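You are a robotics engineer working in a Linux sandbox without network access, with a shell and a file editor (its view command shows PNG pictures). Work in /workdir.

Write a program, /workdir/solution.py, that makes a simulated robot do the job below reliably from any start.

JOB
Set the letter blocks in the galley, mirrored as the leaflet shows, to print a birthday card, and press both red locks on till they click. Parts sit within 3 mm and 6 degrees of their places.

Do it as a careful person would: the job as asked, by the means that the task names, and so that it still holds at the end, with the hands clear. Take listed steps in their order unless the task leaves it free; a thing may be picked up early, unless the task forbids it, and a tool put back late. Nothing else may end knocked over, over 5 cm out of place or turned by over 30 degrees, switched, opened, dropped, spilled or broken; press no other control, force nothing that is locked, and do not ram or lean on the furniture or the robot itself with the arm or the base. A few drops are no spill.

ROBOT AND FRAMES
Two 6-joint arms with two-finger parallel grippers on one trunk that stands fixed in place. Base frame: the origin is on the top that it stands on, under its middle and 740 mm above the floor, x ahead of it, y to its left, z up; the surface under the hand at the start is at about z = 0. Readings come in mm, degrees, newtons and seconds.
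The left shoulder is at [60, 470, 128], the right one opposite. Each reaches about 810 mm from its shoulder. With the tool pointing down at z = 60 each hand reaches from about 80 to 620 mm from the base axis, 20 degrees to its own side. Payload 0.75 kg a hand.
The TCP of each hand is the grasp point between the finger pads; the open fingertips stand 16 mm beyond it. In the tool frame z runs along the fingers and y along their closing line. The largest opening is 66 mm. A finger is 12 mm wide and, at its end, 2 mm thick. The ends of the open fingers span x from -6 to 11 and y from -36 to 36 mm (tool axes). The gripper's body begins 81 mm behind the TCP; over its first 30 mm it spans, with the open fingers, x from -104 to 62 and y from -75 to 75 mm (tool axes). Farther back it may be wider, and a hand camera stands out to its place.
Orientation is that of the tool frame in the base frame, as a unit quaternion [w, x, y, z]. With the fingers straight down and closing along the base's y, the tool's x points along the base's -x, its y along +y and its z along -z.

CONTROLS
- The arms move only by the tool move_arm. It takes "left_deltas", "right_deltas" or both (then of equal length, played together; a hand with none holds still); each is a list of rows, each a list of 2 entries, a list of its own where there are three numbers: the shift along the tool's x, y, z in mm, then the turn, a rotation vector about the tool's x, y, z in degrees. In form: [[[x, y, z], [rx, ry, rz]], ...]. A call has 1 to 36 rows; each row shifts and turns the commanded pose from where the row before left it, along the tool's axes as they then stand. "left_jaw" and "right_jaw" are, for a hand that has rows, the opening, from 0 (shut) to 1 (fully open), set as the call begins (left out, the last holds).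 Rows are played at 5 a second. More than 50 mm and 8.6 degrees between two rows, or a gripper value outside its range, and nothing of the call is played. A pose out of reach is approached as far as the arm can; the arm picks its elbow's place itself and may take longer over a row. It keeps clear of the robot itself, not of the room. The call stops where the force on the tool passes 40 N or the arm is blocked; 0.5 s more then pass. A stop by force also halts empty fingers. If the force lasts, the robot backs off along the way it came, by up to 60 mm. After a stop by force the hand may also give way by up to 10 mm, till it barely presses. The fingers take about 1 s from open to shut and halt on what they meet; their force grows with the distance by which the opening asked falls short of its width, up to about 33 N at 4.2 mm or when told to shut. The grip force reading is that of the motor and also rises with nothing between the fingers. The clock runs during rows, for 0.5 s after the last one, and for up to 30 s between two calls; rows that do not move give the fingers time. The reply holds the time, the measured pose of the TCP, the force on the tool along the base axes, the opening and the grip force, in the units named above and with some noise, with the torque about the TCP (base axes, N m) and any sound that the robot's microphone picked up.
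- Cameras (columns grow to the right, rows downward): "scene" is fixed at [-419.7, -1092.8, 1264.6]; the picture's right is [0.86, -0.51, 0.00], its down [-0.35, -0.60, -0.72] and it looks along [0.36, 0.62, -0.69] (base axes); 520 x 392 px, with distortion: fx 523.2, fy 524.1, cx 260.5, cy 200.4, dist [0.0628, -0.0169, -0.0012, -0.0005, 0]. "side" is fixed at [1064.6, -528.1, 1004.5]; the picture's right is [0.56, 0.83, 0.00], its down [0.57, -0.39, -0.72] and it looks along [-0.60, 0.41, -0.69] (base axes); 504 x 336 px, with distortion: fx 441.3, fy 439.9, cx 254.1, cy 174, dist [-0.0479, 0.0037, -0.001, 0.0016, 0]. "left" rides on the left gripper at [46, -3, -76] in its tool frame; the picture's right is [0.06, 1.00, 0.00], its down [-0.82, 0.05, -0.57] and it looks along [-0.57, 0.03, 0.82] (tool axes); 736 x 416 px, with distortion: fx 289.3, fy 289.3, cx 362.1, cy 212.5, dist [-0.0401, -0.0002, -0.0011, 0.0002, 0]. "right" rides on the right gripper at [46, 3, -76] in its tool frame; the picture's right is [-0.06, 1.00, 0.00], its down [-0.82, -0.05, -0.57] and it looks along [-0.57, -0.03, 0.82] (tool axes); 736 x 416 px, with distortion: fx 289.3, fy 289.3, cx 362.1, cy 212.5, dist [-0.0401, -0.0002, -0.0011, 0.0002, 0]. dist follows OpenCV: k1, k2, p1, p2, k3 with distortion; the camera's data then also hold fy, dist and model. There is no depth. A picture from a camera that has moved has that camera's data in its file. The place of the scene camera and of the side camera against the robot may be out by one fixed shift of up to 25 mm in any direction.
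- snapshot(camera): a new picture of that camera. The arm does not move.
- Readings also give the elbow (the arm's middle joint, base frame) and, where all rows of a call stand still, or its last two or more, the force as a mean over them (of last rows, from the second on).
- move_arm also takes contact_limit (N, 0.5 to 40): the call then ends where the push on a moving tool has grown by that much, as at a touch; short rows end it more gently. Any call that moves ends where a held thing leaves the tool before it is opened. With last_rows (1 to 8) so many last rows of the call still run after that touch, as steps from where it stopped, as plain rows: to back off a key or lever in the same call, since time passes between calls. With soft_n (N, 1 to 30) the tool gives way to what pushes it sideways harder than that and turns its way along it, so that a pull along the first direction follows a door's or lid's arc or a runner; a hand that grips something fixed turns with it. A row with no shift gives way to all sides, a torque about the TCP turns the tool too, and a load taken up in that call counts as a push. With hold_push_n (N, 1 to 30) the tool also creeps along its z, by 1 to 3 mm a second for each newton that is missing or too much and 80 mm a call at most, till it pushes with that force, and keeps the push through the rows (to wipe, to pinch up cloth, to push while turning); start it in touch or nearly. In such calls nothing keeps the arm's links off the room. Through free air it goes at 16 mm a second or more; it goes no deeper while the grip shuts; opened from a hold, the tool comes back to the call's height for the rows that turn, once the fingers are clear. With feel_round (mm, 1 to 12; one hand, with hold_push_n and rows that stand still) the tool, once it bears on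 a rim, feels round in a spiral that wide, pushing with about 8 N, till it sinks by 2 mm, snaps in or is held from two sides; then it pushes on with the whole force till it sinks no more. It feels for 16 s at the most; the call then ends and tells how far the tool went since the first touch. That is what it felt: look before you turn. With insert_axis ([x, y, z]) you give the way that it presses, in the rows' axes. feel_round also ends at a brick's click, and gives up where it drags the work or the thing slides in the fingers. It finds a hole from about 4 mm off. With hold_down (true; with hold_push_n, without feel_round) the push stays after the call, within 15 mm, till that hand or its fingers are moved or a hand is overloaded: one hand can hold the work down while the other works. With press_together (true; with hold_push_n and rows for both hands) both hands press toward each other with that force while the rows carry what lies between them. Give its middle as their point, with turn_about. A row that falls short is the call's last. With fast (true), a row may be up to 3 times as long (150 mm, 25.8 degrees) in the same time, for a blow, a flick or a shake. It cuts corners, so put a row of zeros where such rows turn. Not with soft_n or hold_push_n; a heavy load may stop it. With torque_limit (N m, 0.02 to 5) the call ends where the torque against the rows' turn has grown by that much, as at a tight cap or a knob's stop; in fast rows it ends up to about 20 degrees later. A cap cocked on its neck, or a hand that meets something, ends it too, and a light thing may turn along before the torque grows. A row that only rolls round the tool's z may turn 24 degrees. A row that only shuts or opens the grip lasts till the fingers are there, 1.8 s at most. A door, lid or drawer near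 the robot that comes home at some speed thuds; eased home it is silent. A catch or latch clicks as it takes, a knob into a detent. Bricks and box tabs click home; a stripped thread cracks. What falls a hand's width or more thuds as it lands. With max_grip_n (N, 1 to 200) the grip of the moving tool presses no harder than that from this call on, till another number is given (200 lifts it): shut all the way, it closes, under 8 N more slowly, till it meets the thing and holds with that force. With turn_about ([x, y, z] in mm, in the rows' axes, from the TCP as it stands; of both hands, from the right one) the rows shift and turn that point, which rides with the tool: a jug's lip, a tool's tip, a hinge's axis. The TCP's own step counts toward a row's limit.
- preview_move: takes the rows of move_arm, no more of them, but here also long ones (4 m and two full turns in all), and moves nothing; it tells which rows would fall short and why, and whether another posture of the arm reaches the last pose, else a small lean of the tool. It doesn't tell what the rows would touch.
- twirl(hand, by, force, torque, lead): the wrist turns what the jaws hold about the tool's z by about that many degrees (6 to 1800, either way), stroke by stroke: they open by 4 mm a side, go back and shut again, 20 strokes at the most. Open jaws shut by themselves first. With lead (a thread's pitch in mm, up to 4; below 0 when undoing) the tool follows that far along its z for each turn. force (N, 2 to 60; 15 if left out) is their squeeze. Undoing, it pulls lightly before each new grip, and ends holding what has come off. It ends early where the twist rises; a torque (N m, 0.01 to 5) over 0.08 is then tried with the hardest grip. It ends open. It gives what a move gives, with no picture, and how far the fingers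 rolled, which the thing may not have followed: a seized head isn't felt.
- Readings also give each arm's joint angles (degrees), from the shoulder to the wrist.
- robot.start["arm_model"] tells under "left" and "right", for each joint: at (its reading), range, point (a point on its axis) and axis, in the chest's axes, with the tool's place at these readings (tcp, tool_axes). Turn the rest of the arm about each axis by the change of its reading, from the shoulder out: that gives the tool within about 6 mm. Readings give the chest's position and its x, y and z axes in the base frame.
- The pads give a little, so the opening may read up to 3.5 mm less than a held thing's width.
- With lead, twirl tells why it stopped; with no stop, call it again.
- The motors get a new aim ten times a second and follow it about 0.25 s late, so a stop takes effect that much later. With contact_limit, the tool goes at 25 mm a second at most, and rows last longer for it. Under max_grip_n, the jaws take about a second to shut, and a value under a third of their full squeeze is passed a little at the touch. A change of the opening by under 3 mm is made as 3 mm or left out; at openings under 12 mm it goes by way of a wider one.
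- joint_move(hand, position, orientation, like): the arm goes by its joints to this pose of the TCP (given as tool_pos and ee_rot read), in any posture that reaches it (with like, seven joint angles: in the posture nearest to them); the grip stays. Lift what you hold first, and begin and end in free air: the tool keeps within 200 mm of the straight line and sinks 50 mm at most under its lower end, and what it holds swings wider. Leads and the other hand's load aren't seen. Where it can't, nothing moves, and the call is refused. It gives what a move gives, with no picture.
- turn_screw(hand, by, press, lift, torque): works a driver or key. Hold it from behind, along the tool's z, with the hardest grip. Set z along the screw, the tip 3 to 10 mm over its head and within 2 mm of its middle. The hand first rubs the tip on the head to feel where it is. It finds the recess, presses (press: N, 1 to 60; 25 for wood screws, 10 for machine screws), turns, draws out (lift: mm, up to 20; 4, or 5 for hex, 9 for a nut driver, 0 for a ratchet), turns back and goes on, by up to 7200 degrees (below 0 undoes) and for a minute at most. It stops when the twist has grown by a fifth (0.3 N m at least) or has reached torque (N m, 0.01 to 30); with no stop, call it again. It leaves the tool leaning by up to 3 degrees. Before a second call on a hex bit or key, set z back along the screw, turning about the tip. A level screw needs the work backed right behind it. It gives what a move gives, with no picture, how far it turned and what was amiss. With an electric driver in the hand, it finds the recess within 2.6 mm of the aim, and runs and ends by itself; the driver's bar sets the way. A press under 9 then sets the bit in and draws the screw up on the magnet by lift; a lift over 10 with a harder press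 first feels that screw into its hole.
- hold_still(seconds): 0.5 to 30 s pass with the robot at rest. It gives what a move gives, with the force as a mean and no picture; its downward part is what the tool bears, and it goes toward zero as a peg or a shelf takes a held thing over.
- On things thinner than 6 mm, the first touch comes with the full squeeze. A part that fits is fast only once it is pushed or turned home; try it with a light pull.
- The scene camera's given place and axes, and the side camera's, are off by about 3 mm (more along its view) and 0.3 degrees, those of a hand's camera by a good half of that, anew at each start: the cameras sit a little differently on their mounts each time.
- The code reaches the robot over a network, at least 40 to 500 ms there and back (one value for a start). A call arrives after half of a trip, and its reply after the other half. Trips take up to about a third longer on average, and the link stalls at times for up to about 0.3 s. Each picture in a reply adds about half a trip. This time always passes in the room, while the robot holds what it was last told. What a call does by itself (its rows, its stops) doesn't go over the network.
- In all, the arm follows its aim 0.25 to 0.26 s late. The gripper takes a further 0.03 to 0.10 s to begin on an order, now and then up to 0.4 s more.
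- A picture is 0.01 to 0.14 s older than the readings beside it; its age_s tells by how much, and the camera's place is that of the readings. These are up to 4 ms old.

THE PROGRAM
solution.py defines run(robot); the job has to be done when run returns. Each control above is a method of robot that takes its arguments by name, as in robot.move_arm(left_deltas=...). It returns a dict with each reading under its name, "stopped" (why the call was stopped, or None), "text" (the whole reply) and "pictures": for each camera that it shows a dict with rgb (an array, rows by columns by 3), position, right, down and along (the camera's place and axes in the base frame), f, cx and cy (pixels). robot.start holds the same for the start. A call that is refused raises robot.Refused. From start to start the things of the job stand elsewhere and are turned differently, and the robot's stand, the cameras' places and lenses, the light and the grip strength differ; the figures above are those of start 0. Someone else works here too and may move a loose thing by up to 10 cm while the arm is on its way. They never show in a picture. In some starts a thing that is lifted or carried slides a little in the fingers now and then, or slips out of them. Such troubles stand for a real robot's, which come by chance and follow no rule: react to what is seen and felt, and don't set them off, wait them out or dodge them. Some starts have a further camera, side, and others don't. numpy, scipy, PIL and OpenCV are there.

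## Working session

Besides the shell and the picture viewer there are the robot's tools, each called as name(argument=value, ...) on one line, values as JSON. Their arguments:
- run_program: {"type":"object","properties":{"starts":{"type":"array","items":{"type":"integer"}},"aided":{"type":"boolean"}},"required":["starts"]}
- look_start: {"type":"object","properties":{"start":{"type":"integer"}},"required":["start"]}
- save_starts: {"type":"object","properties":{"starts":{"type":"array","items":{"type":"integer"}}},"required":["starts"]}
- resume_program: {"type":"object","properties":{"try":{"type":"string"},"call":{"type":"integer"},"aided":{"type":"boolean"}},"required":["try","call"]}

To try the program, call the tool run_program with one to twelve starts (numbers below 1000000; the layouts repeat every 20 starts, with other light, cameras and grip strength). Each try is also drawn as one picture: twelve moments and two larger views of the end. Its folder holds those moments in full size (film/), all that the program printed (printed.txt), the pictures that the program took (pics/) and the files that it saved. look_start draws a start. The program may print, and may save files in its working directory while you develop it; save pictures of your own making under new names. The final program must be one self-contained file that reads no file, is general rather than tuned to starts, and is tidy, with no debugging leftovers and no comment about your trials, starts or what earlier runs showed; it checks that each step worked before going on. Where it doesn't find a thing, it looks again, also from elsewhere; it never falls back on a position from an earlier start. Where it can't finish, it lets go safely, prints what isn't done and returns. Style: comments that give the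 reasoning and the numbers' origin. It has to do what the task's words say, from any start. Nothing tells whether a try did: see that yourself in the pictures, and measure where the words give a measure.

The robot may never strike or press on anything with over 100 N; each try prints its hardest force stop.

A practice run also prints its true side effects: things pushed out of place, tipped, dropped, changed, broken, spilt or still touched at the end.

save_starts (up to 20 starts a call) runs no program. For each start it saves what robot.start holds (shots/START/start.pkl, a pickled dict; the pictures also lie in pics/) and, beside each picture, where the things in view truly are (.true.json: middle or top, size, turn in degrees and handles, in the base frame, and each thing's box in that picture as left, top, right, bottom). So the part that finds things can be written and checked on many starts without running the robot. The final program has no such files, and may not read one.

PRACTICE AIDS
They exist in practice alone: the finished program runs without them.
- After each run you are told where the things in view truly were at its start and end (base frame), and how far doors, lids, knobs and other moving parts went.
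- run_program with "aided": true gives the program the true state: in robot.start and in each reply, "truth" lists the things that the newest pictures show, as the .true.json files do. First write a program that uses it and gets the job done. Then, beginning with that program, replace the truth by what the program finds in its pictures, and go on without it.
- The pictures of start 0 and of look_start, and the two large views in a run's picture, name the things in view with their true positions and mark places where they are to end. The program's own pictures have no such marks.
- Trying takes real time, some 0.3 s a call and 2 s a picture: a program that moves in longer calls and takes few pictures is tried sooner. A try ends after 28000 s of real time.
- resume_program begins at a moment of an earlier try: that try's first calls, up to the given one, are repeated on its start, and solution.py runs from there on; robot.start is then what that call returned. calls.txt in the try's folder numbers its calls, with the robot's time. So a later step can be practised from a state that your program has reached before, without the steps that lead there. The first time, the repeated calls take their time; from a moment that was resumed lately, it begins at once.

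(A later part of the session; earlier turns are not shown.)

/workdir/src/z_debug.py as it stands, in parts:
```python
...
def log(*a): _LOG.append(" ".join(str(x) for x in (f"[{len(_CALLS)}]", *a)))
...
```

```bash
cd /workdir; cat > brief.sh <<'E'
grep -E "==|SETBACK|STOPPED|TEXT|REFUSED|MOVED|NOT SET|parts |clicked|peck [1-9]|leaflet|calibration" runs/$1/log.txt | cut -c1-${2:-200}
E
for s in 0 2 9; do echo "#### $s"; sh brief.sh 013_start$s 520; done
```

```text
#### 0
[41] calibration left [-0.28 -0.45 -0.42  5.16 -1.67  2.72  0.19  0.08  0.01 -0.18  0.45 -0.27 -0.91  0.09 -0.04  0.02] [287.66 -40.73 -25.43]
[80] calibration right [-1.15 -0.67 -0.46  1.07  1.33 -7.83 -0.15 -0.17 -0.41  1.11 -0.74 -1.2   0.66  0.05 -0.12 -0.05] [272.   -50.49 152.87]
[80] leaflet [497.84   0.03   0.58] spots 62
[80] parts H[261. 180.   6.]/23/1.53 Y[303. 249.   4.]/7/1.59 A[335. 329.   4.]/24/1.57 Y[399. 267.   4.]/-133/1.59 R[463. 366.  -1.]/100/1.41 lock[458. 115.   1.]/0/1.66 A[333. 162.   5.]/150/1.62 B[ 299. -310.    6.]/177/1.58 H[ 288. -405.    6.]/108/1.57 D[ 346. -388.    4.]/106/1.55 P[ 387. -257.    3.]/108/1.58 I[ 398. -353.    3.]/93/1.54 P[ 291. -227.    3.]/-147/1.59 lock[ 243. -347.    1.]/0/1.63
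[80] == H, letter 1 of HAPPY left cost 0.06 lean 8 open 48 [260.91 180.33   6.5 ] 
[110] == A, letter 2 of HAPPY left cost 0.12 lean 8 open 48 [335.23 329.43   4.42] 
[143] == P, letter 3 of HAPPY right cost 0.00 lean 0 open 48 [ 387.34 -256.72    2.96] 
[156]     held q 0.06 0.84 [-1.86  1.69 -0.11 -0.04 -0.02 -0.33] MOVED
[169]   peck 1 [-1.45 -2.85  8.19 -1.02  0.72 -0.01]
[174]   peck 2 [-0.62 -1.64  8.39 -0.26  0.92 -0.08]
[180]   peck 3 [-0.48 -2.93  8.19 -1.08  0.65  0.11]
[184]   peck 4 [-1.52  0.63  2.13 -0.88  0.41 -0.  ]
[194] == P, letter 4 of HAPPY right cost 0.00 lean 0 open 48 [ 291.27 -227.05    3.29] 
[205]     held q 0.51 0.87 [-0.54 -1.66 -0.4   0.27  0.4  -0.25] MOVED
[222] == Y, letter 5 of HAPPY left cost 0.74 lean 24 open 48 [302.9  249.25   4.05] 
[253] == B, letter 1 of BIRTHDAY right cost 0.00 lean 0 open 48 [ 298.68 -309.94    5.54] 
[266]     held q 0.07 0.61 [-1.61  1.58 -0.04 -0.12 -0.5  -0.5 ] MOVED
[279]   peck 1 [-0.99 -3.32  8.55 -0.95  0.12 -0.06]
[283]   peck 2 [-1.19 -2.14  8.92 -0.02  0.13  0.21]
[288]   peck 3 [-1.1  -1.83  8.72 -1.06 -0.25 -0.28]
[294]   peck 4 [-0.81 -1.28  8.85 -0.34 -0.03  0.08]
[298]   peck 5 [-1.17 -2.3   8.48 -1.46  0.02  0.01]
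[304]   peck 6 [-1.55  0.51  3.17 -0.11 -0.16 -0.16]
[310] == I, letter 2 of BIRTHDAY right cost 0.00 lean 0 open 48 [ 397.97 -352.6     2.63] 
[320]     held q 0.58 0.80 [-0.03 -1.59  0.32  0.43  0.51 -0.23] MOVED
[329]     held q 0.57 0.69 [-7.72  0.    1.53 -0.08 21.13 -0.01] MOVED
[331]     held q 0.46 0.70 [  7.89  -0.03   1.46   0.   -21.25  -0.14] MOVED
[333]     held q 0.53 0.63 [-10.11   0.15   1.02  -0.21  25.84   0.17] MOVED
[335]     held q 0.40 0.67 [  7.49  -0.17   1.76   0.05 -19.95   0.2 ] MOVED
[337]     held q 0.57 0.69 [-5.42  0.02  1.82 -0.06 15.36 -0.17] MOVED
[339]     held q 0.49 0.63 [ 1.44  0.06 -0.81 -0.15 -3.83 -0.29] MOVED
[353] NOT SET I, letter 2 of BIRTHDAY
[353] == I, letter 2 of BIRTHDAY left cost 0.00 lean 0 open 48 [221.5    8.94   6.75] 
[374]     held q 0.51 0.68 [-8.58  0.14  1.01 -0.05 22.45  0.01] MOVED
[398] NOT SET I, letter 2 of BIRTHDAY
[398] == I, letter 2 of BIRTHDAY left cost 0.00 lean 0 open 48 [220.58  15.23   7.52] 
[417]     held q 0.53 0.69 [-8.78  0.13  0.37 -0.01 22.11  0.06] MOVED
[441] NOT SET I, letter 2 of BIRTHDAY
[441] == I, letter 2 of BIRTHDAY left cost 0.00 lean 0 open 48 [214.28  21.86   6.35] 
[462]     held q 0.47 0.67 [-8.99  0.2   0.97 -0.02 23.24  0.02] MOVED
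[464] SETBACK the part has slipped
[468]     held q 0.43 0.65 [  8.63  -0.21   2.5    0.1  -23.34  -0.05] MOVED
[479] == I, letter 2 of BIRTHDAY right cost 0.00 lean 0 open 48 [207.73  23.11   6.54] 
[491]     held q 0.55 0.69 [-0.58 -1.38 -1.11  0.21 -0.41 -0.09] MOVED
[502]     held q 0.49 0.62 [-6.57  0.48 -1.5  -0.11 14.7  -0.04] MOVED
[508]     held q 0.45 0.61 [ 1.92 -0.2   1.38 -0.03 -4.38 -0.01] MOVED
[508]   peck 1 [-3.77 -2.55  7.61 -0.52 -6.03 -0.38]
[511]   peck 2 [-4.32  0.96  1.01  0.62 -0.09 -0.11]
[535] NOT SET I, letter 2 of BIRTHDAY
[535] == I, letter 2 of BIRTHDAY right cost 0.00 lean 0 open 48 [210.1   22.11   6.35] 
[548]     held q 0.56 0.70 [-0.44 -1.34 -0.88  0.3  -0.27 -0.06] MOVED
[556]     held q 0.51 0.68 [-8.33  0.18  1.03 -0.02 21.89  0.09] MOVED
[558]     held q 0.40 0.61 [  5.86   0.21  -0.8   -0.14 -16.13   0.13] MOVED
[560]     held q 0.54 0.67 [-5.52 -0.15  1.99  0.03 15.99 -0.19] MOVED
[562]     held q 0.47 0.61 [ 1.61 -0.18  1.14  0.01 -4.03 -0.06] MOVED
[564]     held q 0.52 0.62 [  3.91  -0.13   0.78  -0.04 -10.36   0.19] MOVED
[566]     held q 0.54 0.66 [-5.63  0.1   0.06 -0.05 14.56 -0.01] MOVED
[580] NOT SET I, letter 2 of BIRTHDAY
[580] == I, letter 2 of BIRTHDAY right cost 0.00 lean 0 open 48 [214.36  20.39   7.2 ] 
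[592]     held q 0.56 0.69 [-0.57 -1.33 -0.84  0.27 -0.24  0.  ] MOVED
[601]     held q 0.47 0.63 [-6.56  0.22 -0.4  -0.01 15.96  0.03] MOVED
[607]     held q 0.47 0.65 [  4.16  -0.18   1.58  -0.06 -10.52  -0.13] MOVED
[607]   peck 1 [ -1.71  -0.48   8.35   0.14 -11.32  -0.53]
[612]     held q 0.54 0.67 [-6.81  0.36 -1.44 -0.09 16.01  0.03] MOVED
[612]   peck 2 [-9.31  0.48  0.39 -0.28 15.97  0.34]
[614]     held q 0.40 0.63 [  6.15  -0.36   3.14   0.   -15.97  -0.11] MOVED
[616]     held q 0.53 0.66 [-6.12 -0.03  1.12 -0.02 16.59  0.04] MOVED
[618]     held q 0.41 0.63 [  6.    -0.     0.68  -0.05 -16.11  -0.19] MOVED
[620]     held q 0.51 0.66 [-6.03  0.07  0.71 -0.04 16.    0.19] MOVED
[622]     held q 0.47 0.62 [  6.     0.23  -0.93  -0.1  -16.49   0.01] MOVED
[627] == R, letter 3 of BIRTHDAY left cost 0.27 lean 0 open 48 [462.97 366.    -1.31] 
[639]     held q 0.33 0.98 [-2.11  0.48  0.1   0.37  0.52 -0.48] MOVED
#### 2
[41] calibration left [ 1.2  -0.6   0.65  0.75 -1.31 -1.13  0.05 -0.5  -0.68 -0.1  -1.38  0.77  2.41  0.03 -0.32 -0.02] [219.94  18.09 -15.46]
[76] calibration right [-0.71 -0.59 -0.81  2.42 -0.62  1.42 -0.14 -0.08 -0.22  0.9  -2.07  1.79  3.34 -0.28 -0.16  0.01] [209.75  16.1  -16.88]
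[76] leaflet [426.35   0.09   0.56] spots 15
[76] parts Y[277. 217.   3.]/151/1.61 Y[305. 276.   3.]/1/1.60 T[226. 333.   6.]/-11/1.59 A[281. 372.   4.]/-146/1.53 R[332. 189.   5.]/178/1.57 lock[202. 276.   2.]/-0/1.58 H[178. 172.   5.]/121/1.45 B[ 340. -322.    5.]/-39/1.56 I[ 355. -371.    4.]/75/1.37 P[ 335. -199.    4.]/37/1.54 lock[ 195. -294.    1.]/0/1.62 P[ 238. -193.    4.]/44/1.54 D[ 197. -369.    5.]/-73/1.41
[76] == H, letter 1 of HAPPY left cost 0.00 lean 0 open 48 [177.78 172.39   5.27] 
[100]   peck 1 [-1.59  0.49  1.35 -0.06  0.07  0.01]
[106] == A, letter 2 of HAPPY left cost 0.00 lean 0 open 48 [280.6  371.75   4.1 ] 
[116]     held q 0.35 0.79 [ 1.48 -0.48 -0.48 -0.18  0.32  0.02] MOVED
[131] == P, letter 3 of HAPPY right cost 0.14 lean 0 open 48 [ 335.32 -199.33    3.76] 
[143]     held q 0.28 0.70 [ 1.49 -0.23 -0.19  0.18  0.26  0.01] MOVED
[146] SETBACK the part has slipped
[159] == P, letter 3 of HAPPY right cost 0.14 lean 0 open 48 [ 237.93 -192.5     3.98] 
[169]     held q 0.32 0.69 [ 1.66 -0.22 -0.38  0.12  0.34 -0.  ] MOVED
[172] SETBACK the part has slipped
[184] == P, letter 3 of HAPPY right cost 0.20 lean 8 open 48 [ 335.31 -196.11    5.01] 
[194]     held q 0.28 0.77 [ 1.88 -0.27 -0.   -0.03  0.28  0.04] MOVED
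[199] SETBACK the part has slipped
[213] == P, letter 3 of HAPPY right cost 0.21 lean 8 open 48 [ 238.5  -187.61    5.82] 
[216] SETBACK the part isn't where it was
[216] == P, letter 3 of HAPPY right cost 0.44 lean 16 open 48 [ 335.78 -195.76    5.35] 
[226]     held q 0.26 0.69 [ 1.66 -0.27  0.52  0.15  0.02 -0.11] MOVED
[233] SETBACK the part has slipped
[247] == P, letter 3 of HAPPY right cost 0.73 lean 8 open 48 [ 337.4  -194.72    4.5 ] 
[257]     held q 0.23 0.74 [ 1.18 -0.24 -0.4   0.33  0.86  0.08] MOVED
[272]   peck 1 [-3.85  1.27  8.33  0.3  -0.23 -0.09]
[275]   peck 2 [-3.69  2.67  8.3   0.83 -0.11  0.27]
[279]   peck 3 [-3.38 -0.15  0.95 -0.15 -0.77 -0.02]
[294] == P, letter 4 of HAPPY right cost 0.16 lean 0 open 48 [ 244.52 -280.95    2.36] 
[304]     held q 0.34 0.74 [ 1.58 -0.28  0.01  0.22  0.46 -0.28] MOVED
[307] SETBACK the part has slipped
[319] == P, letter 4 of HAPPY right cost 0.22 lean 8 open 48 [ 245.4  -274.43    4.35] 
[329]     held q 0.27 0.84 [ 1.39 -0.3   0.05  0.14  0.57 -0.05] MOVED
[350] == Y, letter 5 of HAPPY left cost 0.00 lean 0 open 48 [277.31 217.05   3.29] 
[378] == B, letter 1 of BIRTHDAY right cost 0.00 lean 0 open 48 [ 340.36 -321.56    5.36] 
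[390]     held q 0.31 0.76 [-3.36  0.32 -1.04 -0.06  1.57 -0.13] MOVED
[407]   peck 1 [-2.13 -0.48  0.84  0.12  0.86 -0.03]
[413] == I, letter 2 of BIRTHDAY right cost 0.63 lean 0 open 48 [ 354.93 -371.21    3.7 ] 
[435]     held q 0.43 0.54 [-5.01 -0.11  0.67 -0.04 13.3  -0.36] MOVED
[441] SETBACK the part has slipped
[458] == I, letter 2 of BIRTHDAY right cost 1.18 lean 8 open 48 [ 359.26 -367.68    1.93] 
[490] == R, letter 3 of BIRTHDAY left cost 0.06 lean 8 open 48 [331.92 189.45   4.97] 
[515]   peck 1 [-1.83  0.48  5.17 -0.68 -0.36  0.12]
[519]   peck 2 [-0.08 -2.92  8.41 -1.58 -1.09  0.13]
[524]   peck 3 [-0.15 -3.66  8.23 -0.96  0.97 -0.15]
[528]   peck 4 [ 0.32 -1.61  8.6  -0.21 -1.56 -0.11]
[534]   peck 5 [ 0.09 -2.1   9.02 -0.07 -2.79 -0.01]
[540]   peck 6 [-4.51  0.51  1.54 -0.35  2.45 -0.04]
[546] == T, letter 4 of BIRTHDAY left cost 0.03 lean 0 open 48 [225.82 332.56   5.83] 
[571]   peck 1 [-2.3  -2.47  8.26 -0.5   0.01  0.14]
[575]   peck 2 [-2.6  -2.31  8.28 -0.47  0.25  0.02]
[578]   peck 3 [-3.37  0.3   1.61  0.41  0.59 -0.12]
#### 9
[41] calibration left [ 2.81 -0.18 -0.34 -2.5   0.78  2.68 -0.04 -0.18 -0.35  0.24 -0.52  0.88 -0.52  0.13  0.05  0.01] [295.59  20.    -2.19]
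[80] calibration right [ 0.49 -0.31 -0.26 -0.33 -2.06 -0.27 -0.19 -0.09 -0.19  0.09 -1.5   0.54  1.4  -0.09 -0.04 -0.01] [284.09  15.87  -3.84]
[80] leaflet [459.08  -0.04   0.57] spots 45
[80] parts Y[280. 248.   2.]/-93/1.56 H[196. 297.   7.]/38/1.53 R[295. 308.   6.]/4/1.54 T[367. 262.   5.]/-159/1.58 A[413. 206.   2.]/-5/1.49 A[284. 178.   4.]/62/1.55 Y[191. 145.   6.]/20/1.54 lock[277. 357.   0.]/0/1.59 lock[ 242. -458.    2.]/-0/1.68 P[ 249. -315.    5.]/176/1.55 D[ 352. -364.    5.]/3/1.59 I[ 352. -412.    4.]/53/1.54 B[ 407. -455.    2.]/-173/1.53 H[ 250. -263.    4.]/51/1.52 P[ 262. -201.    3.]/-102/1.52
[80] == H, letter 1 of HAPPY left cost 0.00 lean 0 open 48 [196.48 296.77   6.61] 
[92]     held q 0.36 0.96 [-1.44  0.01  0.25 -0.35 -0.26  0.  ] MOVED
[107] == A, letter 2 of HAPPY left cost 0.00 lean 0 open 48 [412.77 206.46   2.1 ] 
[117]     held q 0.23 0.69 [-2.19  0.04 -0.58  0.22 -0.19  0.33] MOVED
[126] SETBACK the part has slipped
[142] == A, letter 2 of HAPPY left cost 0.00 lean 0 open 48 [283.76 177.9    3.84] 
[166]   peck 1 [-2.94 -0.61  0.53  0.79 -1.   -0.02]
[170] SETBACK the part has slipped
[184] == A, letter 2 of HAPPY left cost 0.00 lean 0 open 48 [283.86 175.12   4.35] 
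[211]   peck 1 [-1.67 -0.44  1.33  0.98 -0.01  0.01]
[217] == P, letter 3 of HAPPY right cost 0.49 lean 16 open 48 [ 262.4  -200.86    2.58] 
[229]     held q 0.49 0.98 [-1.91  0.22 -0.41  0.05  0.32 -0.1 ] MOVED
[245] == P, letter 4 of HAPPY right cost 0.71 lean 8 open 42 [ 249.05 -314.62    5.21] 
[271] == Y, letter 5 of HAPPY left cost 0.00 lean 0 open 48 [279.89 248.1    1.94] 
[303] == B, letter 1 of BIRTHDAY right cost 0.38 lean 0 open 48 [ 407.39 -455.46    1.51] 
[325] SETBACK the part has slipped
[339] == B, letter 1 of BIRTHDAY right cost 1.08 lean 8 open 48 [ 406.11 -455.36    0.94] 
[365] == I, letter 2 of BIRTHDAY right cost 0.08 lean 8 open 48 [ 352.39 -411.91    3.92] 
[384]     held q 0.50 0.67 [-3.43  0.06  0.11 -0.07  9.31  0.1 ] MOVED
[390]     held q 0.47 0.68 [-1.39 -0.54 -2.89  0.11  2.67  0.15] MOVED
[390]   peck 1 [-4.57 -1.15 -1.7  -0.47  2.    0.36]
[405] == R, letter 3 of BIRTHDAY left cost 0.29 lean 8 open 48 [294.65 308.29   5.99] 
[417]     held q 0.31 0.65 [-1.83  0.14 -0.07  0.35  0.2   0.13] MOVED
[429] SETBACK the part has slipped
[445] == R, letter 3 of BIRTHDAY left cost 0.32 lean 16 open 48 [298.74 308.47   2.35] 
[455]     held q 0.22 0.76 [-1.67  0.16  0.02  0.44  0.32 -0.1 ] MOVED
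[474] == T, letter 4 of BIRTHDAY left cost 0.16 lean 8 open 48 [366.82 262.21   4.52] 
[484]     held q 0.32 0.62 [ 2.44  0.37 -1.47 -0.23  1.42  0.18] MOVED
[498]   peck 1 [-3.17 -1.66  8.18 -0.21 -0.45 -0.08]
[504]   peck 2 [-2.33 -0.06  1.55  0.48 -0.78 -0.1 ]
[506] SETBACK the part has slipped
[520] == T, letter 4 of BIRTHDAY left cost 0.25 lean 16 open 48 [369.87 261.88  10.15] 
[523] SETBACK the part isn't where it was
[529] == T, letter 4 of BIRTHDAY left cost 0.32 lean 0 open 48 [369.53 257.64   4.86] 
[532] SETBACK the part isn't where it was
[538] == T, letter 4 of BIRTHDAY left cost 0.40 lean 0 open 48 [369.36 257.96   5.25] 
[541] SETBACK the part isn't where it was
[550] == T, letter 4 of BIRTHDAY left cost 0.57 lean 24 open 48 [368.04 260.28   8.83] 
[553] SETBACK the part isn't where it was
[559] == T, letter 4 of BIRTHDAY left cost 0.94 lean 8 open 48 [369.27 257.97   4.66] 
[562] SETBACK the part isn't where it was
[568] == T, letter 4 of BIRTHDAY left cost 0.88 lean 8 open 48 [369.09 258.04   5.31] 
[571] SETBACK the part isn't where it was
[586] == T, letter 4 of BIRTHDAY left cost 0.16 lean 8 open 48 [371.42 258.2    4.26] 
[589] SETBACK the part isn't where it was
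```

```bash
cd /workdir; ls; wc -l src/*.py; cat src/a_base.py
```

```text
all.pkl
an.py
an2.py
an3.py
brief.sh
build.py
cam.py
camerr.py
collect.py
data.py
eng.py
fing.py
fr.py
fr2.py
gal.pkl
galcal.py
glyph0.py
glyph1.py
glyphs.pkl
glyphs0.py
heldlock.pkl
kin.py
kinerr.py
leaf.py
looklock.pkl
p.py
p2.py
p3.py
pics
pins.py
probe.py
probe2.py
replay.py
runs
shots
solution.py
src
start0
t_d1.py
t_det.py
t_plan.py
tr.py
up.py
v
  198 src/a_base.py
  401 src/b_vision.py
  269 src/c_robot.py
  183 src/d_plan.py
  159 src/e_scene.py
  457 src/f_job.py
   31 src/z_debug.py
 1698 total
"""Sets HAPPY BIRTHDAY in the type galley and presses the two line locks on.

The arms are soft and their readings are degrees off, while a block has under a millimetre of play in
its channel. So the galley, whose shape is known, serves as the ruler: every picture of it refines
a model of the arm's errors, and each part is steered home by pictures that show both it and the galley.

Lengths are in mm and angles in degrees. A pose is a 4 x 4 matrix. The sizes of the parts and of the
fingers are measured in the hand cameras' pictures; those of the gripper come from the robot's description.
"""
import itertools
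import math
import re
from dataclasses import dataclass

import cv2
import numpy as np
from scipy.spatial.transform import Rotation

# ---------------------------------------------------------------------------------------------- the parts

# Galley frame: origin on the table under its middle, x towards the closed end.
RAIL_TOP, FLOOR = 14.0, 6.0
CHANNEL_Y, CHANNEL_HALF = 29.05, 17.75
GALLEY_OUTLINE = [(-124.6, -60), (124, -60), (124, 60), (-124.6, 60), (-124.6, 46.8), (75.6, 46.8), (75.6, 11.3),
                  (-124.6, 11.3), (-124.6, -11.3), (107.3, -11.3), (107.3, -46.8), (-124.6, -46.8)]
PIN_TOP = 20.0
# The leaflet starts each word at its channel's end stop and ends it at the lock's pin: word, y, stop x, pin x.
LINES = [("HAPPY", CHANNEL_Y, 75.6, -65.2), ("BIRTHDAY", -CHANNEL_Y, 107.3, -96.4)]

# Block frame: origin under its middle, y up the letter. Set right, it is parallel to the galley frame.
BLOCK_LENGTH, BODY_TOP, BLOCK_TOP = 34.0, 20.6, 23.0
WIDTH = dict(H=26.1, A=27.55, P=22.8, Y=26.8, B=23.9, I=12.5, R=24.4, T=22.0, D=25.5)
LETTER_GAP = 0.2            # between the blocks in the leaflet's view from above
# The raised, mirrored letters: outlines run anticlockwise, holes clockwise.
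GLYPHS = dict(
    H=[[(-11.1, -14.5), (-5.1, -14.5), (-5.1, -2.7), (5.1, -2.7), (5.1, -14.5), (11.1, -14.5), (11.1, 14.5),
        (5.1, 14.5), (5.1, 2.7), (-5.1, 2.7), (-5.1, 14.5), (-11.1, 14.5)]],
    A=[[(-12, -14.5), (-5.5, -14.5), (-4, -8.8), (4, -8.8), (5.5, -14.5), (12, -14.5), (3.7, 14.5), (-3.7, 14.5)],
       [(2.8, -3.9), (-2.8, -3.9), (0, 6.9)]],
    P=[[(4.2, -14.5), (9.4, -14.5), (9.4, 14.5), (-0.3, 14.5), (-4.5, 14.2), (-7.9, 11.6), (-9.7, 7.6), (-9.7, 3.4),
        (-7.9, -0.5), (-4.6, -3), (-0.2, -3.5), (4.2, -3.5)],
       [(4.2, 9.5), (4.2, 1.5), (-0.3, 1.4), (-3.4, 2), (-4.9, 5.5), (-3.4, 9.1), (-0.3, 9.7)]],
    Y=[[(-3.25, -14.5), (3.25, -14.5), (3.25, -2.3), (11.6, 14.5), (4.85, 14.5), (0, 3.6), (-4.85, 14.5),
        (-11.6, 14.5), (-3.25, -2.3)]],
    B=[[(9.7, -14.5), (9.7, 14.5), (-0.7, 14.5), (-4.9, 13.9), (-8.1, 10.9), (-9.3, 7), (-8.5, 3.2), (-6.8, 0.9),
        (-9.7, -3), (-10.2, -7.2), (-8.8, -11.1), (-5.4, -14), (-1.2, -14.5)],
       [(4.3, 9.8), (4.3, 2.7), (-0.2, 2.5), (-3, 3.1), (-4.2, 6.3), (-3.1, 9.3), (-0.2, 10)],
       [(4.3, -2.2), (4.3, -9.7), (-0.8, -10), (-3.8, -9.2), (-5, -5.8), (-3.7, -2.7), (-0.7, -1.9)]],
    I=[[(-4.4, -14.5), (4.4, -14.5), (4.4, 14.5), (-4.4, 14.5)]],
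    R=[[(4.6, -14.5), (10.3, -14.5), (10.3, 14.5), (-0.6, 14.5), (-4.7, 14), (-8.2, 11.2), (-9.9, 7.7), (-10, 3.6),
        (-8.2, -0.2), (-4.3, -3.4), (-10.5, -14.5), (-4.3, -14.5), (0.3, -3.6), (4.6, -3.6)],
       [(4.6, 9.5), (4.6, 1.5), (-0.3, 1.4), (-3.6, 2), (-5.2, 5.5), (-3.6, 9), (-0.3, 9.7)]],
    T=[[(-2.6, -14.5), (2.6, -14.5), (2.6, 9.5), (9.15, 9.5), (9.15, 14.5), (-9.15, 14.5), (-9.15, 9.5), (-2.6, 9.5)]],
    D=[[(10.6, -14.5), (10.6, 14.5), (2.9, 14.5), (-2.1, 14.1), (-6.4, 11.5), (-9.2, 7.6), (-10.7, 2.5),
        (-10.7, -2.5), (-9.2, -7.6), (-6.4, -11.5), (-2.1, -14.1), (2.9, -14.5)],
       [(4.8, 9.2), (4.8, -9.2), (2.3, -9.8), (-1.5, -8.9), (-4.3, -5), (-5.2, 0), (-4.3, 5), (-1.5, 8.9), (2.3, 9.8)]])
SYMMETRIC = "HI"            # the same after half a turn
LOCK, LOCK_RADIUS, LOCK_TOP = "lock", 12.0, 26.0
TRAY_FLOOR = 5.0


def size(kind):
    if kind == LOCK:
        return np.array([2 * LOCK_RADIUS, 2 * LOCK_RADIUS, LOCK_TOP])
    return np.array([WIDTH[kind], BLOCK_LENGTH, BLOCK_TOP])


def corners(kind):
    """Points whose hull is the part."""
    w, l, h = size(kind)
    if kind == LOCK:
        ring = [(w / 2 * math.cos(a), w / 2 * math.sin(a)) for a in np.arange(12) * math.pi / 6]
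    else:
        ring = [(-w / 2, -l / 2), (w / 2, -l / 2), (w / 2, l / 2), (-w / 2, l / 2)]
    return np.array([(x, y, z) for z in (0, h) for x, y in ring])


# ---------------------------------------------------------------------------------------------- poses

X, Y, Z = range(3)


def turn(axis, angle):
    c, s = math.cos(math.radians(angle)), math.sin(math.radians(angle))
    i, j = (axis + 1) % 3, (axis + 2) % 3
    T = np.eye(4)
    T[i, i], T[j, j], T[j, i], T[i, j] = c, c, s, -s
    return T


def shift(x=0.0, y=0.0, z=0.0):
    T = np.eye(4)
    T[:3, 3] = x, y, z
    return T


def pose(rotation, position):
    T = shift(*position)
    T[:3, :3] = rotation.as_matrix()
    return T


def inverse(T):
    U = np.eye(4)
    U[:3, :3] = T[:3, :3].T
    U[:3, 3] = -U[:3, :3] @ T[:3, 3]
    return U


def apply(T, points):
    return np.asarray(points, float) @ T[:3, :3].T + T[:3, 3]


def twist(v):
    """The pose for a shift and a rotation vector."""
    return pose(Rotation.from_rotvec(v[3:], degrees=True), v[:3])


def untwist(T):
    return np.r_[T[:3, 3], Rotation.from_matrix(T[:3, :3]).as_rotvec(degrees=True)]


def heading(T):
    return math.degrees(math.atan2(T[1, 0] - T[0, 1], T[0, 0] + T[1, 1]))


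def tilt(T):
    return math.degrees(math.acos(min(1.0, max(-1.0, T[2, 2]))))


def level(T):
    """The same place and heading, standing straight."""
    return shift(*T[:3, 3]) @ turn(Z, heading(T))


def apart(A, B):
    """Horizontal distance of two poses."""
    return math.hypot(A[0, 3] - B[0, 3], A[1, 3] - B[1, 3])


def unit(v):
    return v / (np.linalg.norm(v, axis=-1, keepdims=True) + 1e-9)


# ---------------------------------------------------------------------------------------------- the arm

DOWN = turn(Y, 180)         # fingers straight down, the camera on the side towards the robot
SHOULDERS = dict(left=(60, 470, 128), right=(60, -470, 128))
UPPER_ARM, FOREARM, HAND = 305.9, 300.0, 199.7      # from the joint axes of the arm model
FULL_OPENING = 66.0
TIP = np.array([3.1, 0, 16])                        # the middle between the fingertips, tool frame
PAD = np.array([2.5, 0, 11])                        # the middle of the pads' touch on a part


def forward(hand, q):
    """Tool pose for: waist, shoulder (up), elbow (down), forearm roll, wrist bend (down), tool roll."""
    return (shift(*SHOULDERS[hand]) @ turn(Z, q[0]) @ turn(Y, -q[1]) @ shift(UPPER_ARM) @ turn(Y, q[2])
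            @ shift(FOREARM) @ turn(X, q[3]) @ turn(Y, q[4]) @ turn(X, q[5]) @ shift(HAND) @ turn(Y, 90))


def joints(hand, T):
    """The elbow-up joint angles for a tool pose, or a stack of them; out of reach the elbow comes out straight."""
    w = np.moveaxis(T[..., :3, 3] - T[..., :3, 2] * HAND - SHOULDERS[hand], -1, 0)
    bend = np.arccos(np.clip((np.sum(w * w, 0) - UPPER_ARM ** 2 - FOREARM ** 2) / (2 * UPPER_ARM * FOREARM), -1, 1))
    rise = np.arctan2(w[2], np.hypot(w[0], w[1])) + np.arctan2(FOREARM * np.sin(bend), UPPER_ARM + FOREARM * np.cos(bend))
    waist, dip = np.arctan2(w[1], w[0]), bend - rise
    along = np.stack([np.cos(waist) * np.cos(dip), np.sin(waist) * np.cos(dip), -np.sin(dip)], -1)      # the forearm
    across = np.stack([-np.sin(waist), np.cos(waist), 0 * waist], -1)
    (xa, ya, za), (_, _, zb), (_, _, zc) = (np.einsum("...i,...ij->j...", v, T[..., :3, :3])
                                            for v in (along, across, np.cross(along, across)))
    return np.degrees(np.stack([waist, rise, bend, np.arctan2(zb, -zc), np.arccos(np.clip(za, -1, 1)),
                                np.arctan2(ya, -xa)], -1))


def joint_path(hand, a, b, step):
    """Joint angles from a to b, both included, that carry the TCP along a straight line in steps of at most step mm.

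    The rolls go by their joints, so that they take the way round that their range allows."""
    start, end = forward(hand, a)[:3, 3], forward(hand, b)[:3, 3]
    swing = max(np.abs(b - a)[3:].max(), abs(b[0] - a[0]), Rotation.from_matrix(
        forward(hand, a)[:3, :3].T @ forward(hand, b)[:3, :3]).magnitude() * 180 / math.pi)
    path = [a]
    for t in np.linspace(0, 1, 1 + math.ceil(max(np.linalg.norm(end - start) / step, swing / 6, 1)))[1:-1]:
        q = a + (b - a) * t
        for _ in range(4):
            T = forward(hand, q)
            T[:3, 3] = start + (end - start) * t
            arm = joints(hand, T)[:3]
            q[4] += (q[2] - q[1]) - (arm[2] - arm[1])
            q[:3] = arm
        path.append(q)
    return path + [b]


def levers(q):
    """How level upper arm, forearm and hand lie: their weights load the joints in this proportion."""
    return np.cos(np.radians([q[1], q[2] - q[1], q[4] + q[2] - q[1]]))
```

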